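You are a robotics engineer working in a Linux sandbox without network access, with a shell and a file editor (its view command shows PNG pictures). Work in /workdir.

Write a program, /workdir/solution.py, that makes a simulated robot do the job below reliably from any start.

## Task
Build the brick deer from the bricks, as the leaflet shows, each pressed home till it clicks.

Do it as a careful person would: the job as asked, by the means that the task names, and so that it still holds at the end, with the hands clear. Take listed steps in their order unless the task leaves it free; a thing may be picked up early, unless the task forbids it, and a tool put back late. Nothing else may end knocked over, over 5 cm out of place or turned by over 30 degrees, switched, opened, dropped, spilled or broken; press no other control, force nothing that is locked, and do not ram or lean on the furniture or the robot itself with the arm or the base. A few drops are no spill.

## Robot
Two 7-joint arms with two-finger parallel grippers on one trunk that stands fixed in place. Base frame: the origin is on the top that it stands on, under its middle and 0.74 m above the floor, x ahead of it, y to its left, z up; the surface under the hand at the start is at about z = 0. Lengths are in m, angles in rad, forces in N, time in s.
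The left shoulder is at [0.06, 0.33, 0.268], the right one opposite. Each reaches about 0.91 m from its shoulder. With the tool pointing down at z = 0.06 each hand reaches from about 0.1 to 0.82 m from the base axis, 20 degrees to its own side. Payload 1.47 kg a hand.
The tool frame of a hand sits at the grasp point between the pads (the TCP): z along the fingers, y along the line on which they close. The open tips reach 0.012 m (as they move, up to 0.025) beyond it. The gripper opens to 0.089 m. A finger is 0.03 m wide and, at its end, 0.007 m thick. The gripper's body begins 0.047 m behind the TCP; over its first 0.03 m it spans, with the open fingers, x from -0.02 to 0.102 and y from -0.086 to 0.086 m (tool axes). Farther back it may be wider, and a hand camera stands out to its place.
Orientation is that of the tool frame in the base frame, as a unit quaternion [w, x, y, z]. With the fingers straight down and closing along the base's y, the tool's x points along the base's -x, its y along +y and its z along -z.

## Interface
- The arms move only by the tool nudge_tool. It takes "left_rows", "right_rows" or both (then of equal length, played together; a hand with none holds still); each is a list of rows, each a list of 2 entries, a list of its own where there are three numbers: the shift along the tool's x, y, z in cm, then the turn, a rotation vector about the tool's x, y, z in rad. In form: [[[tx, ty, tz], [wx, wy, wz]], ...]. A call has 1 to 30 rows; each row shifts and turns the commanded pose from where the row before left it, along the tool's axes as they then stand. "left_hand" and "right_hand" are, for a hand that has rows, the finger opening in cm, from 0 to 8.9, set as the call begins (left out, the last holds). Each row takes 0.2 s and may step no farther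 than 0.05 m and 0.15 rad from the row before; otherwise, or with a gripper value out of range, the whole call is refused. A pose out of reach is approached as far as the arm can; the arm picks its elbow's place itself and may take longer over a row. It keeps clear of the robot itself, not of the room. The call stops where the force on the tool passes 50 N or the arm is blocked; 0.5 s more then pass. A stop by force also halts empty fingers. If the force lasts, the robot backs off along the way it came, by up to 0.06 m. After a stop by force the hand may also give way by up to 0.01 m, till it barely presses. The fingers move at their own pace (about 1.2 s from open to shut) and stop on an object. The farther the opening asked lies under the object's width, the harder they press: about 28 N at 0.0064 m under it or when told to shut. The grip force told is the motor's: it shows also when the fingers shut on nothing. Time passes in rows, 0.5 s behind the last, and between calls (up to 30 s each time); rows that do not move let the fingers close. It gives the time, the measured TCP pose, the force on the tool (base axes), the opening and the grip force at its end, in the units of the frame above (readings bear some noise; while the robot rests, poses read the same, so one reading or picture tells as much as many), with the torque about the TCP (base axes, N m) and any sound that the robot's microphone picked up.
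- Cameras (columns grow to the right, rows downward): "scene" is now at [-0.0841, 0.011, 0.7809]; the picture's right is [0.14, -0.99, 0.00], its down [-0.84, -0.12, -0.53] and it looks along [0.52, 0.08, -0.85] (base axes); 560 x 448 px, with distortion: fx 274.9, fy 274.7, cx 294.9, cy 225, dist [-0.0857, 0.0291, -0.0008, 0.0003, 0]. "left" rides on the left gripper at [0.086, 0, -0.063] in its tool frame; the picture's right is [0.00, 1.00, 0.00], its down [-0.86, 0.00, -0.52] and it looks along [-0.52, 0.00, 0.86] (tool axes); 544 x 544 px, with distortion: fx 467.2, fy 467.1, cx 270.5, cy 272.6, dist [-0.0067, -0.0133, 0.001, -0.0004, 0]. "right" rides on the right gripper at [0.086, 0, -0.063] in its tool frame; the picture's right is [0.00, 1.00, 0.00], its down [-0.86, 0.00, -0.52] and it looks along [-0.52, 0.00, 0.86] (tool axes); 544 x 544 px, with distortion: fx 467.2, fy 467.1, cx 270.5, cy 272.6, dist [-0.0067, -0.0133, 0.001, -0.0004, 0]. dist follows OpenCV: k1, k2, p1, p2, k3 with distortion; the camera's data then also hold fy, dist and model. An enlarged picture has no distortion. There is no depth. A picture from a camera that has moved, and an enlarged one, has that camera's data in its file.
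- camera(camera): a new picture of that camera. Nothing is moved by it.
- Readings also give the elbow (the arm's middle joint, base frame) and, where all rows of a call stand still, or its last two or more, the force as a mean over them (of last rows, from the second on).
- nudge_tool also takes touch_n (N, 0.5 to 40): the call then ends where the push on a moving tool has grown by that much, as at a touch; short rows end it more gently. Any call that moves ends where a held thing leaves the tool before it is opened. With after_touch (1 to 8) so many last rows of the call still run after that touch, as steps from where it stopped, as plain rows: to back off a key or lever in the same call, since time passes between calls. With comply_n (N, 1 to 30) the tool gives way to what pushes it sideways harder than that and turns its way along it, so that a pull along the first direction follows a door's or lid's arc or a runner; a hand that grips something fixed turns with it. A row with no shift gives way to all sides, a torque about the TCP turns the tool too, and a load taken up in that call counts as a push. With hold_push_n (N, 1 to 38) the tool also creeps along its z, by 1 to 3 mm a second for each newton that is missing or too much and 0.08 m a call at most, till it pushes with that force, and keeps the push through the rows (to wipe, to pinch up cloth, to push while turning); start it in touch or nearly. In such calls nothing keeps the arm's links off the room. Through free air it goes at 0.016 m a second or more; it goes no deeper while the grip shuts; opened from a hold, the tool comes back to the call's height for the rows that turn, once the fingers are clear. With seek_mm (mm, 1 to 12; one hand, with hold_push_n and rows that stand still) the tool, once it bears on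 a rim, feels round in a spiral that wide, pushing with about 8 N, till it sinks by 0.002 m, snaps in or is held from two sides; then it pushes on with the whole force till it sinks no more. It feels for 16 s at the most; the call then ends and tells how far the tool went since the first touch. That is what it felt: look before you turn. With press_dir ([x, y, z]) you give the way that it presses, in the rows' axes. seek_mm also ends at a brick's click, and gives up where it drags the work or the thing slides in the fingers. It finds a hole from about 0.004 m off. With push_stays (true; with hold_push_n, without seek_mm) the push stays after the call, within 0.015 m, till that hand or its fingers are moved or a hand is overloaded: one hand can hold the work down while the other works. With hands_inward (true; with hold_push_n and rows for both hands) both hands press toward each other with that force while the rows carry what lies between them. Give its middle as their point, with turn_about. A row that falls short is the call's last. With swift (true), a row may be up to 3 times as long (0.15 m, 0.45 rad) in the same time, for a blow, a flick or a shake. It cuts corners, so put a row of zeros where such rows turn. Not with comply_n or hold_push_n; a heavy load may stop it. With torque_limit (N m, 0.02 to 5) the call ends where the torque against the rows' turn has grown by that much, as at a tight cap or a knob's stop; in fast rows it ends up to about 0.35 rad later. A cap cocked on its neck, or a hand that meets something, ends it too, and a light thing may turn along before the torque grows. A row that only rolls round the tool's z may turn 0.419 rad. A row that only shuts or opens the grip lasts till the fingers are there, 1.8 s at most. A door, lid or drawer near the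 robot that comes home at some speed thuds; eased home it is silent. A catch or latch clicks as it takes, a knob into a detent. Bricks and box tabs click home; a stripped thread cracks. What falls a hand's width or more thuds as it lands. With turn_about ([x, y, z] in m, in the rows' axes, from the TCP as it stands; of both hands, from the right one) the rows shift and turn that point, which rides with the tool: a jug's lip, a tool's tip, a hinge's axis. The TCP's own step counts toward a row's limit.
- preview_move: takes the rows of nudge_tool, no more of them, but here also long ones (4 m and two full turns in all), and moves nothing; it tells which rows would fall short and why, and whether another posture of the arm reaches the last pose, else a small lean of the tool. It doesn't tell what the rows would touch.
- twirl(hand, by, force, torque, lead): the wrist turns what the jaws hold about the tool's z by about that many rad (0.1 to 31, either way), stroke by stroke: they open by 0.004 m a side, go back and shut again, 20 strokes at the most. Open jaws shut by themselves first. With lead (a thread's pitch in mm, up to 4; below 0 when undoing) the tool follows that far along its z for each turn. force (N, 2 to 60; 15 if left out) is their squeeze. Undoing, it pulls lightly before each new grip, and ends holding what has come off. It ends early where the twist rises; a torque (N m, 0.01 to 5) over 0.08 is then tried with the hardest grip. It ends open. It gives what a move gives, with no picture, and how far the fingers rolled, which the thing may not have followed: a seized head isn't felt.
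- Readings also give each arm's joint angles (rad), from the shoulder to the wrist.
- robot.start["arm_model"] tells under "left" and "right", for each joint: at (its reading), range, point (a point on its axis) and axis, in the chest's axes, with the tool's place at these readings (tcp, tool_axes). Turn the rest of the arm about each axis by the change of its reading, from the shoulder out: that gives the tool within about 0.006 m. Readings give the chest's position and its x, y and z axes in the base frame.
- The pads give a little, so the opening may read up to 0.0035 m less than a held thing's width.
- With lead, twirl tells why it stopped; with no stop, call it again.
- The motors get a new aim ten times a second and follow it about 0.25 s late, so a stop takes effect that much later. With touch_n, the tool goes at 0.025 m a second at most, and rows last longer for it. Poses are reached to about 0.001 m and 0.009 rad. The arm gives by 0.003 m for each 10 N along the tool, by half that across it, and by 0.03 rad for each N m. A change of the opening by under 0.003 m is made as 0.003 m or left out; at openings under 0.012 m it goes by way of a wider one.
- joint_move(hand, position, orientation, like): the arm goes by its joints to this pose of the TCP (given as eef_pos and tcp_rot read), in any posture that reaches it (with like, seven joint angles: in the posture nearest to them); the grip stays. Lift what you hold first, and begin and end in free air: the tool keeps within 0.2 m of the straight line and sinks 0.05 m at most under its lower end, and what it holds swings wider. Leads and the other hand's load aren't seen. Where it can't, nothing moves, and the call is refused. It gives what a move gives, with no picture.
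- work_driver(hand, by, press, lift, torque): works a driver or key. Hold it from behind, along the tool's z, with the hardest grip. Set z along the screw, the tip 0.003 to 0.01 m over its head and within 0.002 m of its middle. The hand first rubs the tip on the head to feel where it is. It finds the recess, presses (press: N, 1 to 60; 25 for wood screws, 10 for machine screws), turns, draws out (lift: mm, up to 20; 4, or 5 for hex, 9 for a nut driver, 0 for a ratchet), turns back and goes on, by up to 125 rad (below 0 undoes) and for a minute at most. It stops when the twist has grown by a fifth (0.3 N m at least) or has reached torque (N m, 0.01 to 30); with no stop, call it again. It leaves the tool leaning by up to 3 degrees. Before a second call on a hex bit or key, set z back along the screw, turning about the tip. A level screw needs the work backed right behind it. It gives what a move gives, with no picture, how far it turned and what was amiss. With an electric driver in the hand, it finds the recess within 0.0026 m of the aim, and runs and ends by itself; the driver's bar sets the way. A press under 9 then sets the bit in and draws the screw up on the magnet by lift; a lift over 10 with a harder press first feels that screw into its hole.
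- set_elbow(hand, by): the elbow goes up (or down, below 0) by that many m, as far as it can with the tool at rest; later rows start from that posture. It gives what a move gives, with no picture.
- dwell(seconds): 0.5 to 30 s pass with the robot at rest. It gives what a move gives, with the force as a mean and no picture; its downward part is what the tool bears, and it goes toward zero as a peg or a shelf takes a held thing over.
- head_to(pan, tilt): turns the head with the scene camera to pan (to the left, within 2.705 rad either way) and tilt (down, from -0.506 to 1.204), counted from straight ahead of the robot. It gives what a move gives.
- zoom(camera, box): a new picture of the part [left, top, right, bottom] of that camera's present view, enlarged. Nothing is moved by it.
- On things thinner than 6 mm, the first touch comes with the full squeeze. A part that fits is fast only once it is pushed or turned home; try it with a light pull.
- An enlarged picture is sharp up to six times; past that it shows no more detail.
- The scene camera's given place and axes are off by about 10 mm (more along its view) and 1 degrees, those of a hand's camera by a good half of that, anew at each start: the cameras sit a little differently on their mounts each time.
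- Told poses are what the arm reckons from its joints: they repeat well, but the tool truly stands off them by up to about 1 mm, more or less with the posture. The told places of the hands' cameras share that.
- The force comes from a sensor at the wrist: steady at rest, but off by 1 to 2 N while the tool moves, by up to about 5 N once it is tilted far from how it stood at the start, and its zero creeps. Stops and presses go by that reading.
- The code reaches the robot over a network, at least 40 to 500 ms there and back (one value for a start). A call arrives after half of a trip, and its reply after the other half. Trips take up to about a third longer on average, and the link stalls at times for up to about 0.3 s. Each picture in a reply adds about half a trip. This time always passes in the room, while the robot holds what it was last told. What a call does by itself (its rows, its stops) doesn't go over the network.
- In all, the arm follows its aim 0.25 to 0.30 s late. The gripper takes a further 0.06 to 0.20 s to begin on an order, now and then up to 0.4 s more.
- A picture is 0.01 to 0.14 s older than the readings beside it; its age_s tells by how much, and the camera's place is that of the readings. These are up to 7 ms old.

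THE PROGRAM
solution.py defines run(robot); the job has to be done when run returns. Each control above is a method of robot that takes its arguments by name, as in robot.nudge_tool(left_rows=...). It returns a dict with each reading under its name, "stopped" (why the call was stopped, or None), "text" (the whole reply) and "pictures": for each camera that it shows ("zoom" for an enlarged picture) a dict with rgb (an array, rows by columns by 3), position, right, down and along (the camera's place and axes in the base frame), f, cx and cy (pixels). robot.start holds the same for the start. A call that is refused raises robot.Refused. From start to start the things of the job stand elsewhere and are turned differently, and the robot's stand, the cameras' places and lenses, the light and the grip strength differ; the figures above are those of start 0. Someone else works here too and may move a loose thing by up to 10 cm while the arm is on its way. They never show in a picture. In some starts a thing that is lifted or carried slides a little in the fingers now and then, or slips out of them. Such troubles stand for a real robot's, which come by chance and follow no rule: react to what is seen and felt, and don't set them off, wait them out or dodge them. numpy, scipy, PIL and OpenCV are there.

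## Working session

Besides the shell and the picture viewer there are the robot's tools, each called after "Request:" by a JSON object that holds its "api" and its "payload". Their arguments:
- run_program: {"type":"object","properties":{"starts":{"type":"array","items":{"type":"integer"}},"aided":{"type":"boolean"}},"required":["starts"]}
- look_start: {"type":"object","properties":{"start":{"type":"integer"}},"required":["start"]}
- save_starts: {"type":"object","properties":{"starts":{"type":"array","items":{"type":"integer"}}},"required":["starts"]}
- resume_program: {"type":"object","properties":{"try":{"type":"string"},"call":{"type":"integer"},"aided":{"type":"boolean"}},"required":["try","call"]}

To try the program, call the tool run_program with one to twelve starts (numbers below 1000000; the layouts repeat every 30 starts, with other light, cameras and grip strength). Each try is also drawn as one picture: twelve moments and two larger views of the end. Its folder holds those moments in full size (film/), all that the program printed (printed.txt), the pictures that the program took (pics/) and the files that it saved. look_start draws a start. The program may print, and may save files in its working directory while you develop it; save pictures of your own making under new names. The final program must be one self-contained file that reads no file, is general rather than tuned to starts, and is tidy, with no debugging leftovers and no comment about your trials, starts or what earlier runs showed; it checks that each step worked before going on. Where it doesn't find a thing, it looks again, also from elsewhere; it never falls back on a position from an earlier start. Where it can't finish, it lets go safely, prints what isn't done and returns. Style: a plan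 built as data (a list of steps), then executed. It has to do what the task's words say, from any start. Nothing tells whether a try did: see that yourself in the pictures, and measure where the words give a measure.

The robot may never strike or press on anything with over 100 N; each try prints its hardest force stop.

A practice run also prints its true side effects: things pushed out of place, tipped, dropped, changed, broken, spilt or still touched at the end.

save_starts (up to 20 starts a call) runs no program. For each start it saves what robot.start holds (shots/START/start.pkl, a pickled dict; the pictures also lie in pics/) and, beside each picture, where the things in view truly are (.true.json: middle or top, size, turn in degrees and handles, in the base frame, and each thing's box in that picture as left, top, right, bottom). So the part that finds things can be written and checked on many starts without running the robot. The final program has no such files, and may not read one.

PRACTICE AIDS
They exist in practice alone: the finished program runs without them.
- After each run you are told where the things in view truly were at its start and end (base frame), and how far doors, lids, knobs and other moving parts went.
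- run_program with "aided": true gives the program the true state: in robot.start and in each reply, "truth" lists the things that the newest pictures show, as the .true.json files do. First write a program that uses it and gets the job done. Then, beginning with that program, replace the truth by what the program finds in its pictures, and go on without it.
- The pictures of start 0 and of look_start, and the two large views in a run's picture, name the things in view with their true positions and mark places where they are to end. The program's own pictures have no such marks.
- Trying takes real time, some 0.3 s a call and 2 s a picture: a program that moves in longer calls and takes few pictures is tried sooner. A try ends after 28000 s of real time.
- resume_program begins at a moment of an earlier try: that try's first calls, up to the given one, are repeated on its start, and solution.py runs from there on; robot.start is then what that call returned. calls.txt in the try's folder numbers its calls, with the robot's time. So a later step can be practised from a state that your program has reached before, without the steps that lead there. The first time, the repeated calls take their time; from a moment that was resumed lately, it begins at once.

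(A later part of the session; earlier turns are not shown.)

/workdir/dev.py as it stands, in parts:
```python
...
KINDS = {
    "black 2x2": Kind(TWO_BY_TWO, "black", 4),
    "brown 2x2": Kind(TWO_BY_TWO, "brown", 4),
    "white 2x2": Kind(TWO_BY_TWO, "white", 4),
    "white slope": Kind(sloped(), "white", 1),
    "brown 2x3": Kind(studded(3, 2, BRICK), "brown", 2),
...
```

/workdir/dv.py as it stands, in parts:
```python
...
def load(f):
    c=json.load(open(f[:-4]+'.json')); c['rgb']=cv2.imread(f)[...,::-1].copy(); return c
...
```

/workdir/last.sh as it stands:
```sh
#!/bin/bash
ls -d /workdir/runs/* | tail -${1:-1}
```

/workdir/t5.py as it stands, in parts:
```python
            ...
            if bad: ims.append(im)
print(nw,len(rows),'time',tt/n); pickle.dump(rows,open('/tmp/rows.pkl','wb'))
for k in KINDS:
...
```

View /tmp/a.png

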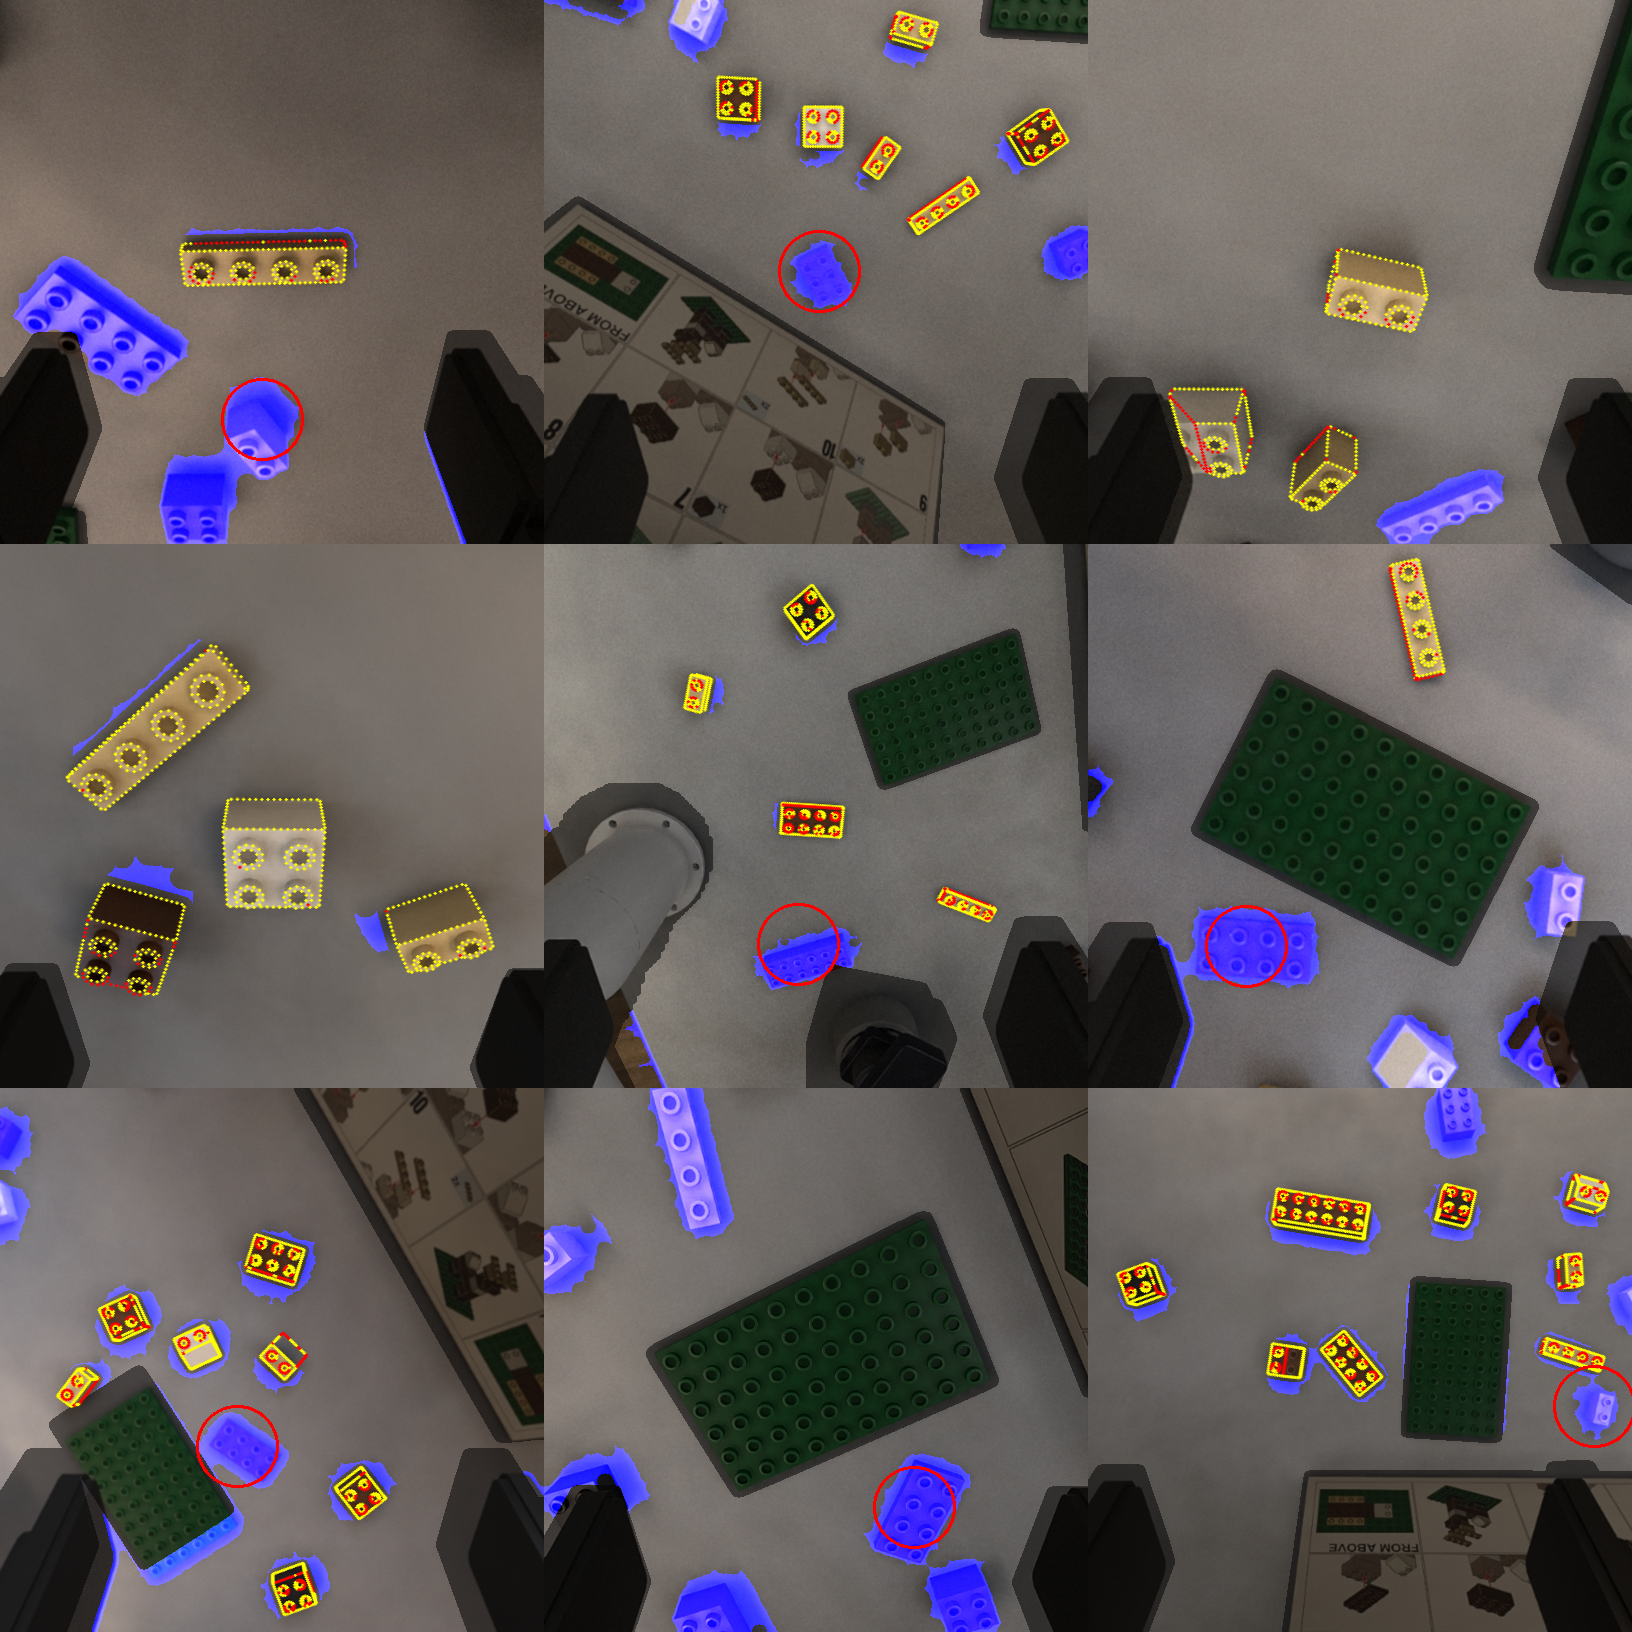

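```bash
cd /workdir && cat > /tmp/m.py <<'E'
import sys; sys.path.insert(0,'/workdir')
from dv import *
rows=pickle.load(open('/tmp/rows.pkl','rb'))
im=np.full((800,1600,3),255,np.uint8)
col={'black':(0,0,0),'brown':(0,0,220),'white':(255,120,0),'beige':(0,170,170)}
for k,f,sup,sc,e,ey,c in rows:
    b=c.mean(1); warm=(c[:,0]-c[:,2])/(c[:,0]+c[:,2]+0.1); red=(c[:,0]-c[:,1])/(c[:,0]+c[:,1]+0.1); yel=(c[:,1]-c[:,2])/(c[:,2]+c[:,1]+0.1)
    cc=col[KINDS[k].colour]
    cv2.circle(im,(int(np.percentile(b,50)*350),int(700-np.percentile(warm,75)*1200)),3,cc,-1)
    cv2.circle(im,(800+int(np.percentile(b,15)*350),int(500-np.mean(red-yel)*2000)),3,cc,-1)
for x in np.arange(0,2.3,.25):
    for o in (0,800): cv2.line(im,(o+int(x*350),0),(o+int(x*350),800),(200,200,200)); cv2.putText(im,str(x),(o+int(x*350),790),0,.4,(0,0,0))
for y in np.arange(0,.6,.05): cv2.line(im,(0,int(700-y*1200)),(790,int(700-y*1200)),(200,200,200)); cv2.putText(im,'%.2f'%y,(0,int(700-y*1200)),0,.4,(0,0,0))
for y in np.arange(-.1,.25,.05): cv2.line(im,(800,int(500-y*2000)),(1600,int(500-y*2000)),(200,200,200)); cv2.putText(im,'%.2f'%y,(800,int(500-y*2000)),0,.4,(0,0,0))
cv2.imwrite('/tmp/a.png',im)
E
python3 /tmp/m.py
```

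```text
(no output)
```

View /tmp/a.png

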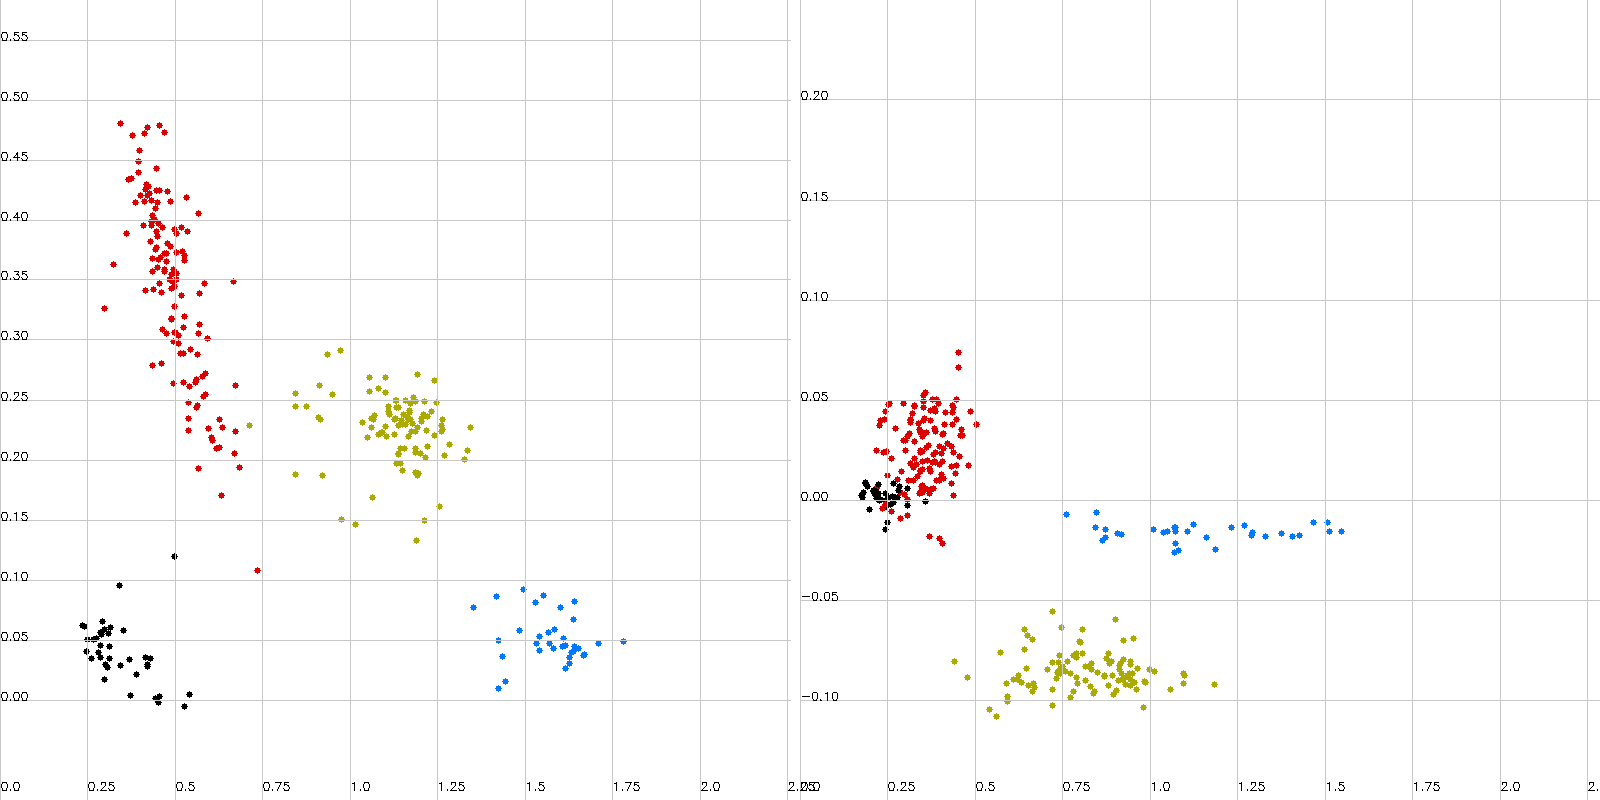

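```bash
cd /workdir && ls && cat build.sh last.sh && wc -l src/*.py && cat src/10_base.py src/20_solids.py
```

```text
build.sh
dev.py
dv.py
e1.py
e2.py
exp_common.py
kin0.py
last.sh
mktruth.py
mont.py
ovl.py
pics
runs
shots
solution.py
src
start0
t1.py
t2.py
t3.py
t4.py
t5.py
tab.py
tri.py
truth_data.py
#!/bin/bash
# build.sh [extra files appended for experiments]
cd /workdir; python3 - "$@" <<'P'
import glob,sys
text='\n\n'.join(open(f).read().rstrip('\n')+'\n' for f in sorted(glob.glob('src/*.py')))
open('dev.py','w').write(text)
for f in sys.argv[1:]: text+='\n\n'+open(f).read()
open('solution.py','w').write(text)
P
#!/bin/bash
ls -d /workdir/runs/* | tail -${1:-1}
   67 src/10_base.py
  126 src/20_solids.py
  194 src/30_vision.py
  269 src/40_arms.py
   66 src/45_rig.py
  120 src/50_room.py
   88 src/55_bricks.py
  930 total
"""Builds the brick deer of the leaflet on its base plate."""

import itertools
from collections import namedtuple

import cv2
import numpy as np
from scipy.ndimage import binary_fill_holes
from scipy.optimize import least_squares
from scipy.sparse.csgraph import dijkstra
from scipy.spatial.transform import Rotation

PITCH = 0.016
BRICK = 0.0192
PLATE = 0.0064
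STUD_HEIGHT = 0.00415
STUD_RADIUS = 0.0046
BORE_RADIUS = 0.00292
PLAY = 0.00025
SLOPE_LIP = 0.004


# ---------------------------------------------------------------- poses

def pose(position=(0, 0, 0), turn=(0, 0, 0)):
    """A 4x4 pose from a position and a rotation vector."""
    result = np.eye(4)
    result[:3, :3] = cv2.Rodrigues(np.array(turn, float))[0]
    result[:3, 3] = position
    return result


def flat(x, y, yaw, z=0.0):
    return pose((x, y, z), (0, 0, yaw))


def inverse(frame):
    result = np.eye(4)
    result[:3, :3] = frame[:3, :3].T
    result[:3, 3] = -frame[:3, :3].T @ frame[:3, 3]
    return result


def apply(frame, points):
    return np.asarray(points) @ frame[:3, :3].T + frame[:3, 3]


def turn_of(frame):
    return Rotation.from_matrix(frame[..., :3, :3]).as_rotvec()


def yaw_of(frame):
    return np.arctan2(frame[1, 0], frame[0, 0])


def raised(frame, height):
    return pose((0, 0, height)) @ frame


def gap(first, second):
    """Distance and angle between two poses."""
    step = inverse(first) @ second
    return np.linalg.norm(step[:3, 3]), np.linalg.norm(turn_of(step))


def unit(vectors):
    return vectors / np.maximum(np.linalg.norm(vectors, axis=-1, keepdims=True), 1e-12)
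# ---------------------------------------------------------------- solids

class Solid:
    """A convex (x, z) profile drawn out along y, with hollow studs on it and points along its edges."""

    def __init__(self, profile, width, studs=(), spacing=0.002):
        profile = np.array(profile, float)
        count = len(profile)
        self.corners = np.array([(x, side * width / 2, z) for side in (-1, 1) for x, z in profile])
        self.studs = np.array(studs, float).reshape(-1, 3)
        sides = unit(np.roll(profile, -1, 0) - profile)
        self.normals = np.array([(dz, 0, -dx) for dx, dz in sides] + [(0, 1, 0), (0, -1, 0)], float)
        self.offsets = (self.corners @ self.normals.T).max(0)
        self.low, self.high = self.corners.min(0), self.corners.max(0)
        self.size = self.high - self.low
        self.middle = (self.low + self.high) / 2
        pairs = [(i, i + count) for i in range(count)]
        pairs += [(i + k, (i + 1) % count + k) for i in range(count) for k in (0, count)]
        points, tangents = [], []
        for a, b in self.corners[np.array(pairs)]:
            steps = max(int(np.linalg.norm(b - a) / spacing), 2)
            points.append(a + np.outer((np.arange(steps) + 0.5) / steps, b - a))
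            tangents.append(np.tile(unit(b - a), (steps, 1)))
        straight = sum(map(len, points))
        hull = [self.corners]
        for stud in self.studs:
            for radius in (BORE_RADIUS, STUD_RADIUS):
                steps = max(int(6 * radius / spacing), 6)
                angle = (np.arange(steps) + 0.5) * 2 * np.pi / steps
                ring = np.c_[np.cos(angle), np.sin(angle), 0 * angle]
                points.append(stud + radius * ring + (0, 0, STUD_HEIGHT))
                tangents.append(np.cross((0, 0, 1), ring))
            hull.append(points[-1])
        self.points, self.tangents, self.hull = np.vstack(points), np.vstack(tangents), np.vstack(hull)
        self.on_stud = np.arange(len(self.points)) >= straight

    def hides(self, eye, points):
        """Which of the points are hidden from the eye (all in the solid's own frame)."""
        rays = eye - points
        rays = unit(rays)
        reach = np.linalg.norm(eye - points, axis=1)
        room = self.offsets - 0.00005 - points @ self.normals.T
        rate = rays @ self.normals.T
        cut = room / np.where(np.abs(rate) < 1e-9, 1e-9, rate)
        enter = np.where(rate <= -1e-9, cut, 0).max(1)
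        leave = np.minimum(np.where(rate > -1e-9, cut, np.inf).min(1), reach)
        hidden = leave > np.maximum(enter, 0)
        if len(self.studs):
            rise = np.where(np.abs(rays[:, 2]) < 1e-6, 1e-6, rays[:, 2])
            ends = (self.high[2] + np.array([[0], [STUD_HEIGHT - 0.0002]]) - points[:, 2]) / rise
            first, last = np.maximum(ends.min(0), 0), ends.max(0)
            test = np.flatnonzero(~hidden & (last > 0))
            apart = self.studs[None, :, :2] - points[test, None, :2]
            way = rays[test, None, :2]
            nearest = (apart * way).sum(2) / np.maximum((way * way).sum(2), 1e-9)
            nearest = np.clip(nearest, first[test, None], last[test, None])
            hidden[test] = (np.linalg.norm(apart - nearest[..., None] * way, axis=2) < STUD_RADIUS + 0.0003).any(1)
        return hidden


def block(length, width, height, studs=(), spacing=0.002):
    half = length / 2
    return Solid([(-half, 0), (half, 0), (half, height), (-half, height)], width, studs, spacing)


def studded(columns, rows, height, spacing=0.002):
    studs = [((i - (columns - 1) / 2) * PITCH, (j - (rows - 1) / 2) * PITCH, height)
             for i in range(columns) for j in range(rows)]
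    return block(columns * PITCH - 2 * PLAY, rows * PITCH - 2 * PLAY, height, studs, spacing)


def sloped():
    half = PITCH - PLAY
    profile = [(-half, 0), (half, 0), (half, SLOPE_LIP), (0, BRICK), (-half, BRICK)]
    return Solid(profile, 2 * half, [(-PITCH / 2, side * PITCH / 2, BRICK) for side in (-1, 1)])


Body = namedtuple("Body", "solid pose")
Kind = namedtuple("Kind", "solid colour symmetry")

BASE = studded(10, 6, PLATE, 0.003)
TWO_BY_TWO = studded(2, 2, BRICK)
KINDS = {
    "black 2x2": Kind(TWO_BY_TWO, "black", 4),
    "brown 2x2": Kind(TWO_BY_TWO, "brown", 4),
    "white 2x2": Kind(TWO_BY_TWO, "white", 4),
    "white slope": Kind(sloped(), "white", 1),
    "brown 2x3": Kind(studded(3, 2, BRICK), "brown", 2),
    "brown 2x6": Kind(studded(6, 2, BRICK), "brown", 2),
    "brown 2x4 plate": Kind(studded(4, 2, PLATE), "brown", 2),
    "beige 1x2": Kind(studded(2, 1, BRICK), "beige", 2),
    "beige 1x4 plate": Kind(studded(4, 1, PLATE), "beige", 2),
}


def finger_reach(opening):
    """How far the fingertips stand beyond the TCP; they swing on 55 mm links."""
    return np.sqrt(0.055 ** 2 - (opening / 2 - 0.009) ** 2) - 0.03


PAD = block(0.031, 0.008, 0.07, spacing=0.05)
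RIB = block(0.02, 0.015, 0.06, spacing=0.05)
KNUCKLE = block(0.03, 0.05, 0.05, spacing=0.05)


def fingers(tool, opening):
    """The fingers as bodies, for what they hide from a camera."""
    bodies = []
    for side in (-1, 1):
        for solid, behind in ((PAD, 0.0), (RIB, 0.009), (KNUCKLE, 0.036)):
            place = (0, side * (opening + solid.size[1]) / 2, finger_reach(opening) - behind - solid.size[2])
            bodies.append(Body(solid, tool @ pose(place)))
    return bodies


def moved(frame, bodies):
    return [Body(body.solid, frame @ body.pose) for body in bodies]


def hidden_by(bodies, eye, points):
    hidden = np.zeros(len(points), bool)
    for body in bodies:
        back = inverse(body.pose)
        rest = np.flatnonzero(~hidden)
        hidden[rest] = body.solid.hides(apply(back, eye), apply(back, points[rest]))
    return hidden
```

```bash
cd /workdir && cat src/30_vision.py
```

```text
# ---------------------------------------------------------------- pictures and edge fitting

def told_pose(picture):
    frame = np.eye(4)
    axes = np.c_[picture["right"], picture["down"], picture["along"]]
    frame[:3, :3] = Rotation.from_matrix(axes).as_matrix()
    frame[:3, 3] = picture["position"]
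    return frame


class Camera:
    """A pinhole camera at a place."""

    def __init__(self, picture, frame):
        self.f = picture["f"]
        self.centre = np.array([picture["cx"], picture["cy"]])
        self.shape = np.array(np.shape(picture["rgb"])[1::-1])
        self.pose = frame

    @property
    def eye(self):
        return self.pose[:3, 3]

    def project(self, points):
        local = (points - self.eye) @ self.pose[:3, :3]
        return self.centre + self.f * local[..., :2] / np.maximum(local[..., 2:], 1e-3)

    def rays(self, pixels):
        return (np.asarray(pixels, float) - self.centre) / self.f @ self.pose[:3, :2].T + self.pose[:3, 2]

    def ground(self, pixels, height=0.0):
        """Where the rays of these pixels meet a level plane."""
        rays = self.rays(pixels)
        return self.eye + rays * (height - self.eye[2]) / np.minimum(rays[..., 2:], -1e-3)

    def pixels(self, step=1):
        return np.dstack(np.meshgrid(*(np.arange((step - 1) / 2, size, step) for size in self.shape)))

    def shows(self, pixels, margin=3):
        return ((pixels >= margin) & (pixels <= self.shape - 1 - margin)).all(-1)

    def scale(self, point):
        """Pixels to the metre at this point."""
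        return self.f / np.maximum((point - self.eye) @ self.pose[:3, 2], 0.02)

    def normals(self, points, tangents):
        along = unit(self.project(points + 1e-4 * tangents) - self.project(points))
        return np.stack([-along[..., 1], along[..., 0]], -1)

    def meets(self, balls, rays):
        """Which of these rays run into any of the balls."""
        apart = balls[:, :3] - self.eye
        spare = (apart ** 2).sum(1) - balls[:, 3] ** 2
        return (unit(rays) @ apart[spare > 0].T > np.sqrt(spare[spare > 0])).any(-1)

    def mask(self, bodies=(), balls=None):
        """The pixels that show any of these bodies or balls."""
        mask = np.zeros(self.shape[::-1], np.uint8)
        if balls is not None:
            coarse = self.meets(balls, self.rays(self.pixels(4))).astype(np.uint8)
            mask = cv2.resize(coarse, mask.shape[::-1], interpolation=cv2.INTER_NEAREST)
        for body in bodies:
            points = apply(body.pose, np.vstack([body.solid.hull, body.solid.points]))
            points = points[(points - self.eye) @ self.pose[:3, 2] > 0.015]
            if len(points) > 2:
                cv2.fillConvexPoly(mask, cv2.convexHull(np.round(self.project(points)).astype(np.int32)), 1)
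        return mask > 0


class View(Camera):
    """A picture without distortion, with its camera and its edge strengths."""

    def __init__(self, picture, correction=np.eye(4), tint=1.0):
        self.told = told_pose(picture)
        super().__init__(picture, self.told @ correction)
        self.rgb = np.asarray(picture["rgb"])
        if picture.get("dist") is not None:
            lens = np.array([[self.f, 0, picture["cx"]], [0, picture["fy"], picture["cy"]], [0, 0, 1]])
            ideal = np.array([[self.f, 0, picture["cx"]], [0, self.f, picture["cy"]], [0, 0, 1]])
            maps = cv2.initUndistortRectifyMap(lens, np.array(picture["dist"], float), None, ideal,
                                               self.rgb.shape[1::-1], cv2.CV_32FC1)
            self.rgb = cv2.remap(self.rgb, *maps, cv2.INTER_CUBIC, borderMode=cv2.BORDER_REPLICATE)
        self.smooth = cv2.GaussianBlur(np.float32(self.rgb / tint), (0, 0), 0.8)
        across = cv2.Scharr(self.smooth, -1, 1, 0, scale=1 / 32)
        down = cv2.Scharr(self.smooth, -1, 0, 1, scale=1 / 32)
        self.tensor = np.dstack([(across * across).sum(2), (across * down).sum(2), (down * down).sum(2)])
        self.slope = np.sqrt(self.tensor[..., 0] + self.tensor[..., 2])
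        self.noise = max(float(np.percentile(self.slope, 35)), 0.4)
        self.blocked = np.zeros(self.slope.shape, bool)

    def clear(self, pixels, margin=3):
        """Which of these pixels are in the picture and not blocked."""
        columns, rows = np.moveaxis(np.clip(np.round(pixels), 0, self.shape - 1).astype(int), -1, 0)
        return self.shows(pixels, margin) & ~self.blocked[rows, columns]

    def greenness(self):
        red, green, blue = np.moveaxis(self.smooth, -1, 0)
        return (green - np.maximum(red, blue)) / (green + 15)

    def edge_strength(self, pixels, normals):
        """Strength of an edge across these normals, in units of the picture's grain."""
        xx, xy, yy = np.moveaxis(sample(self.tensor, pixels), -1, 0)
        across = xx * normals[..., 0] ** 2 + 2 * xy * normals[..., 0] * normals[..., 1] + yy * normals[..., 1] ** 2
        return np.sqrt(np.maximum(across - 2 * (xx + yy - across), 0)) / self.noise


def sample(image, pixels):
    listed = pixels.reshape(-1, 2).astype(np.float32)
    padded = np.zeros((len(listed) // 1024 + 1, 1024, 2), np.float32)
    padded.reshape(-1, 2)[:len(listed)] = listed
    values = cv2.remap(image, padded, None, cv2.INTER_LINEAR)
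    return values.reshape(-1, *image.shape[2:])[:len(listed)].reshape(pixels.shape[:-1] + image.shape[2:])


def grown(mask, margin):
    size = 2 * int(round(margin)) + 1
    return cv2.dilate(mask.astype(np.uint8), cv2.getStructuringElement(cv2.MORPH_ELLIPSE, (size, size))) > 0


def blobs(mask, least):
    """The pixel lists of a mask's connected parts, largest first."""
    count, labels, facts, _ = cv2.connectedComponentsWithStats(mask.astype(np.uint8))
    order = [i for i in np.argsort(-facts[:, cv2.CC_STAT_AREA]) if i and facts[i, cv2.CC_STAT_AREA] >= least]
    return [np.argwhere(labels == i)[:, ::-1] for i in order]


Outline = namedtuple("Outline", "points tangents owner on_stud")
Matches = namedtuple("Matches", "points normals targets weights")
Fit = namedtuple("Fit", "pose support outline agrees")


def outline(view, model, frame, covers=()):
    """The model's edge points that the view shows, in the model's frame."""
    points = np.vstack([apply(body.pose, body.solid.points) for body in model])
    tangents = np.vstack([body.solid.tangents @ body.pose[:3, :3].T for body in model])
    owner = np.concatenate([np.full(len(body.solid.points), i) for i, body in enumerate(model)])
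    on_stud = np.concatenate([body.solid.on_stud for body in model])
    placed = apply(frame, points)
    end_on = np.abs((unit(placed - view.eye) * (tangents @ frame[:3, :3].T)).sum(1)) > 0.97
    keep = np.flatnonzero(view.clear(view.project(placed), 4) & ~end_on)
    keep = keep[~hidden_by(moved(frame, model) + list(covers), view.eye, placed[keep])]
    return Outline(points[keep], tangents[keep], owner[keep], on_stud[keep])


def match_edges(view, lines, frame, reach):
    """For each outline point, the likeliest edge within reach pixels along its normal."""
    placed = apply(frame, lines.points)
    pixels = view.project(placed)
    normals = view.normals(placed, lines.tangents @ frame[:3, :3].T)
    steps = np.arange(-np.ceil(reach) - 1, np.ceil(reach) + 2)
    tangents = normals[:, None, ::-1] * (1, -1)
    probes = pixels[:, None] + steps[:, None] * normals[:, None]
    strength = sum(view.edge_strength(probes + side * tangents, normals[:, None]) for side in (-1.5, 0, 1.5)) / 3
    inner = strength[:, 1:-1]
    peak = (inner >= strength[:, :-2]) & (inner > strength[:, 2:]) & (inner > 1.5)
    clarity = inner ** 2 / (inner ** 2 + 12)
    best = (peak * clarity * inner ** 0.25 * np.exp(-(steps[1:-1] / reach) ** 2)).argmax(1)
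    rows = np.arange(len(best))
    before, here, after = (strength[rows, best + k] for k in range(3))
    shift = steps[best + 1] + 0.5 * (before - after) / np.minimum(before - 2 * here + after, -1e-6) * peak[rows, best]
    return Matches(lines.points, normals, (normals * pixels).sum(1) + shift, peak[rows, best] * clarity[rows, best])


def misses(view, matches, frame):
    return (view.project(apply(frame, matches.points)) * matches.normals).sum(1) - matches.targets


def fit(view, model, guess, freedom, reach, covers=()):
    """Moves a model onto the picture's edges.

    freedom: how far (m, rad) it is expected to be from the guess along and about its own axes;
    reach: how far (m) from their places its edges are first looked for.
    """
    frame, change = guess, np.zeros(6)
    stiffness = np.diag(np.maximum(freedom, 1e-7) ** -2.0)
    scale = view.scale(apply(guess, apply(model[-1].pose, model[-1].solid.middle)))
    finest = max(2.0, 0.0004 * scale)
    widths = np.geomspace(max(reach * scale, finest), finest, 5)
    for stage, width in enumerate(widths):
        if stage % 2 == 0:
            lines = outline(view, model, frame, covers)
            if len(lines.points) < 12:
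                return Fit(guess, 0.0, lines, np.zeros(len(lines.points)))
        matches = match_edges(view, lines, frame, width)
        for tolerance in (1.2 * width, 0.9 * width, 0.7 * width):
            error = misses(view, matches, frame)
            nudged = [misses(view, matches, frame @ pose(step[:3], step[3:])) for step in 1e-5 * np.eye(6)]
            slopes = (np.transpose(nudged) - error[:, None]) / 1e-5
            weights = matches.weights * np.maximum(1 - (error / tolerance) ** 2, 0) ** 2 / width ** 2
            change -= np.linalg.solve(slopes.T @ (weights[:, None] * slopes) + stiffness,
                                      slopes.T @ (weights * error) + stiffness @ change)
            frame = guess @ pose(change[:3], change[3:])
    agrees = matches.weights * np.exp(-(misses(view, matches, frame) / (0.7 * finest)) ** 2)
    return Fit(frame, float(agrees.mean()), lines, agrees)
```

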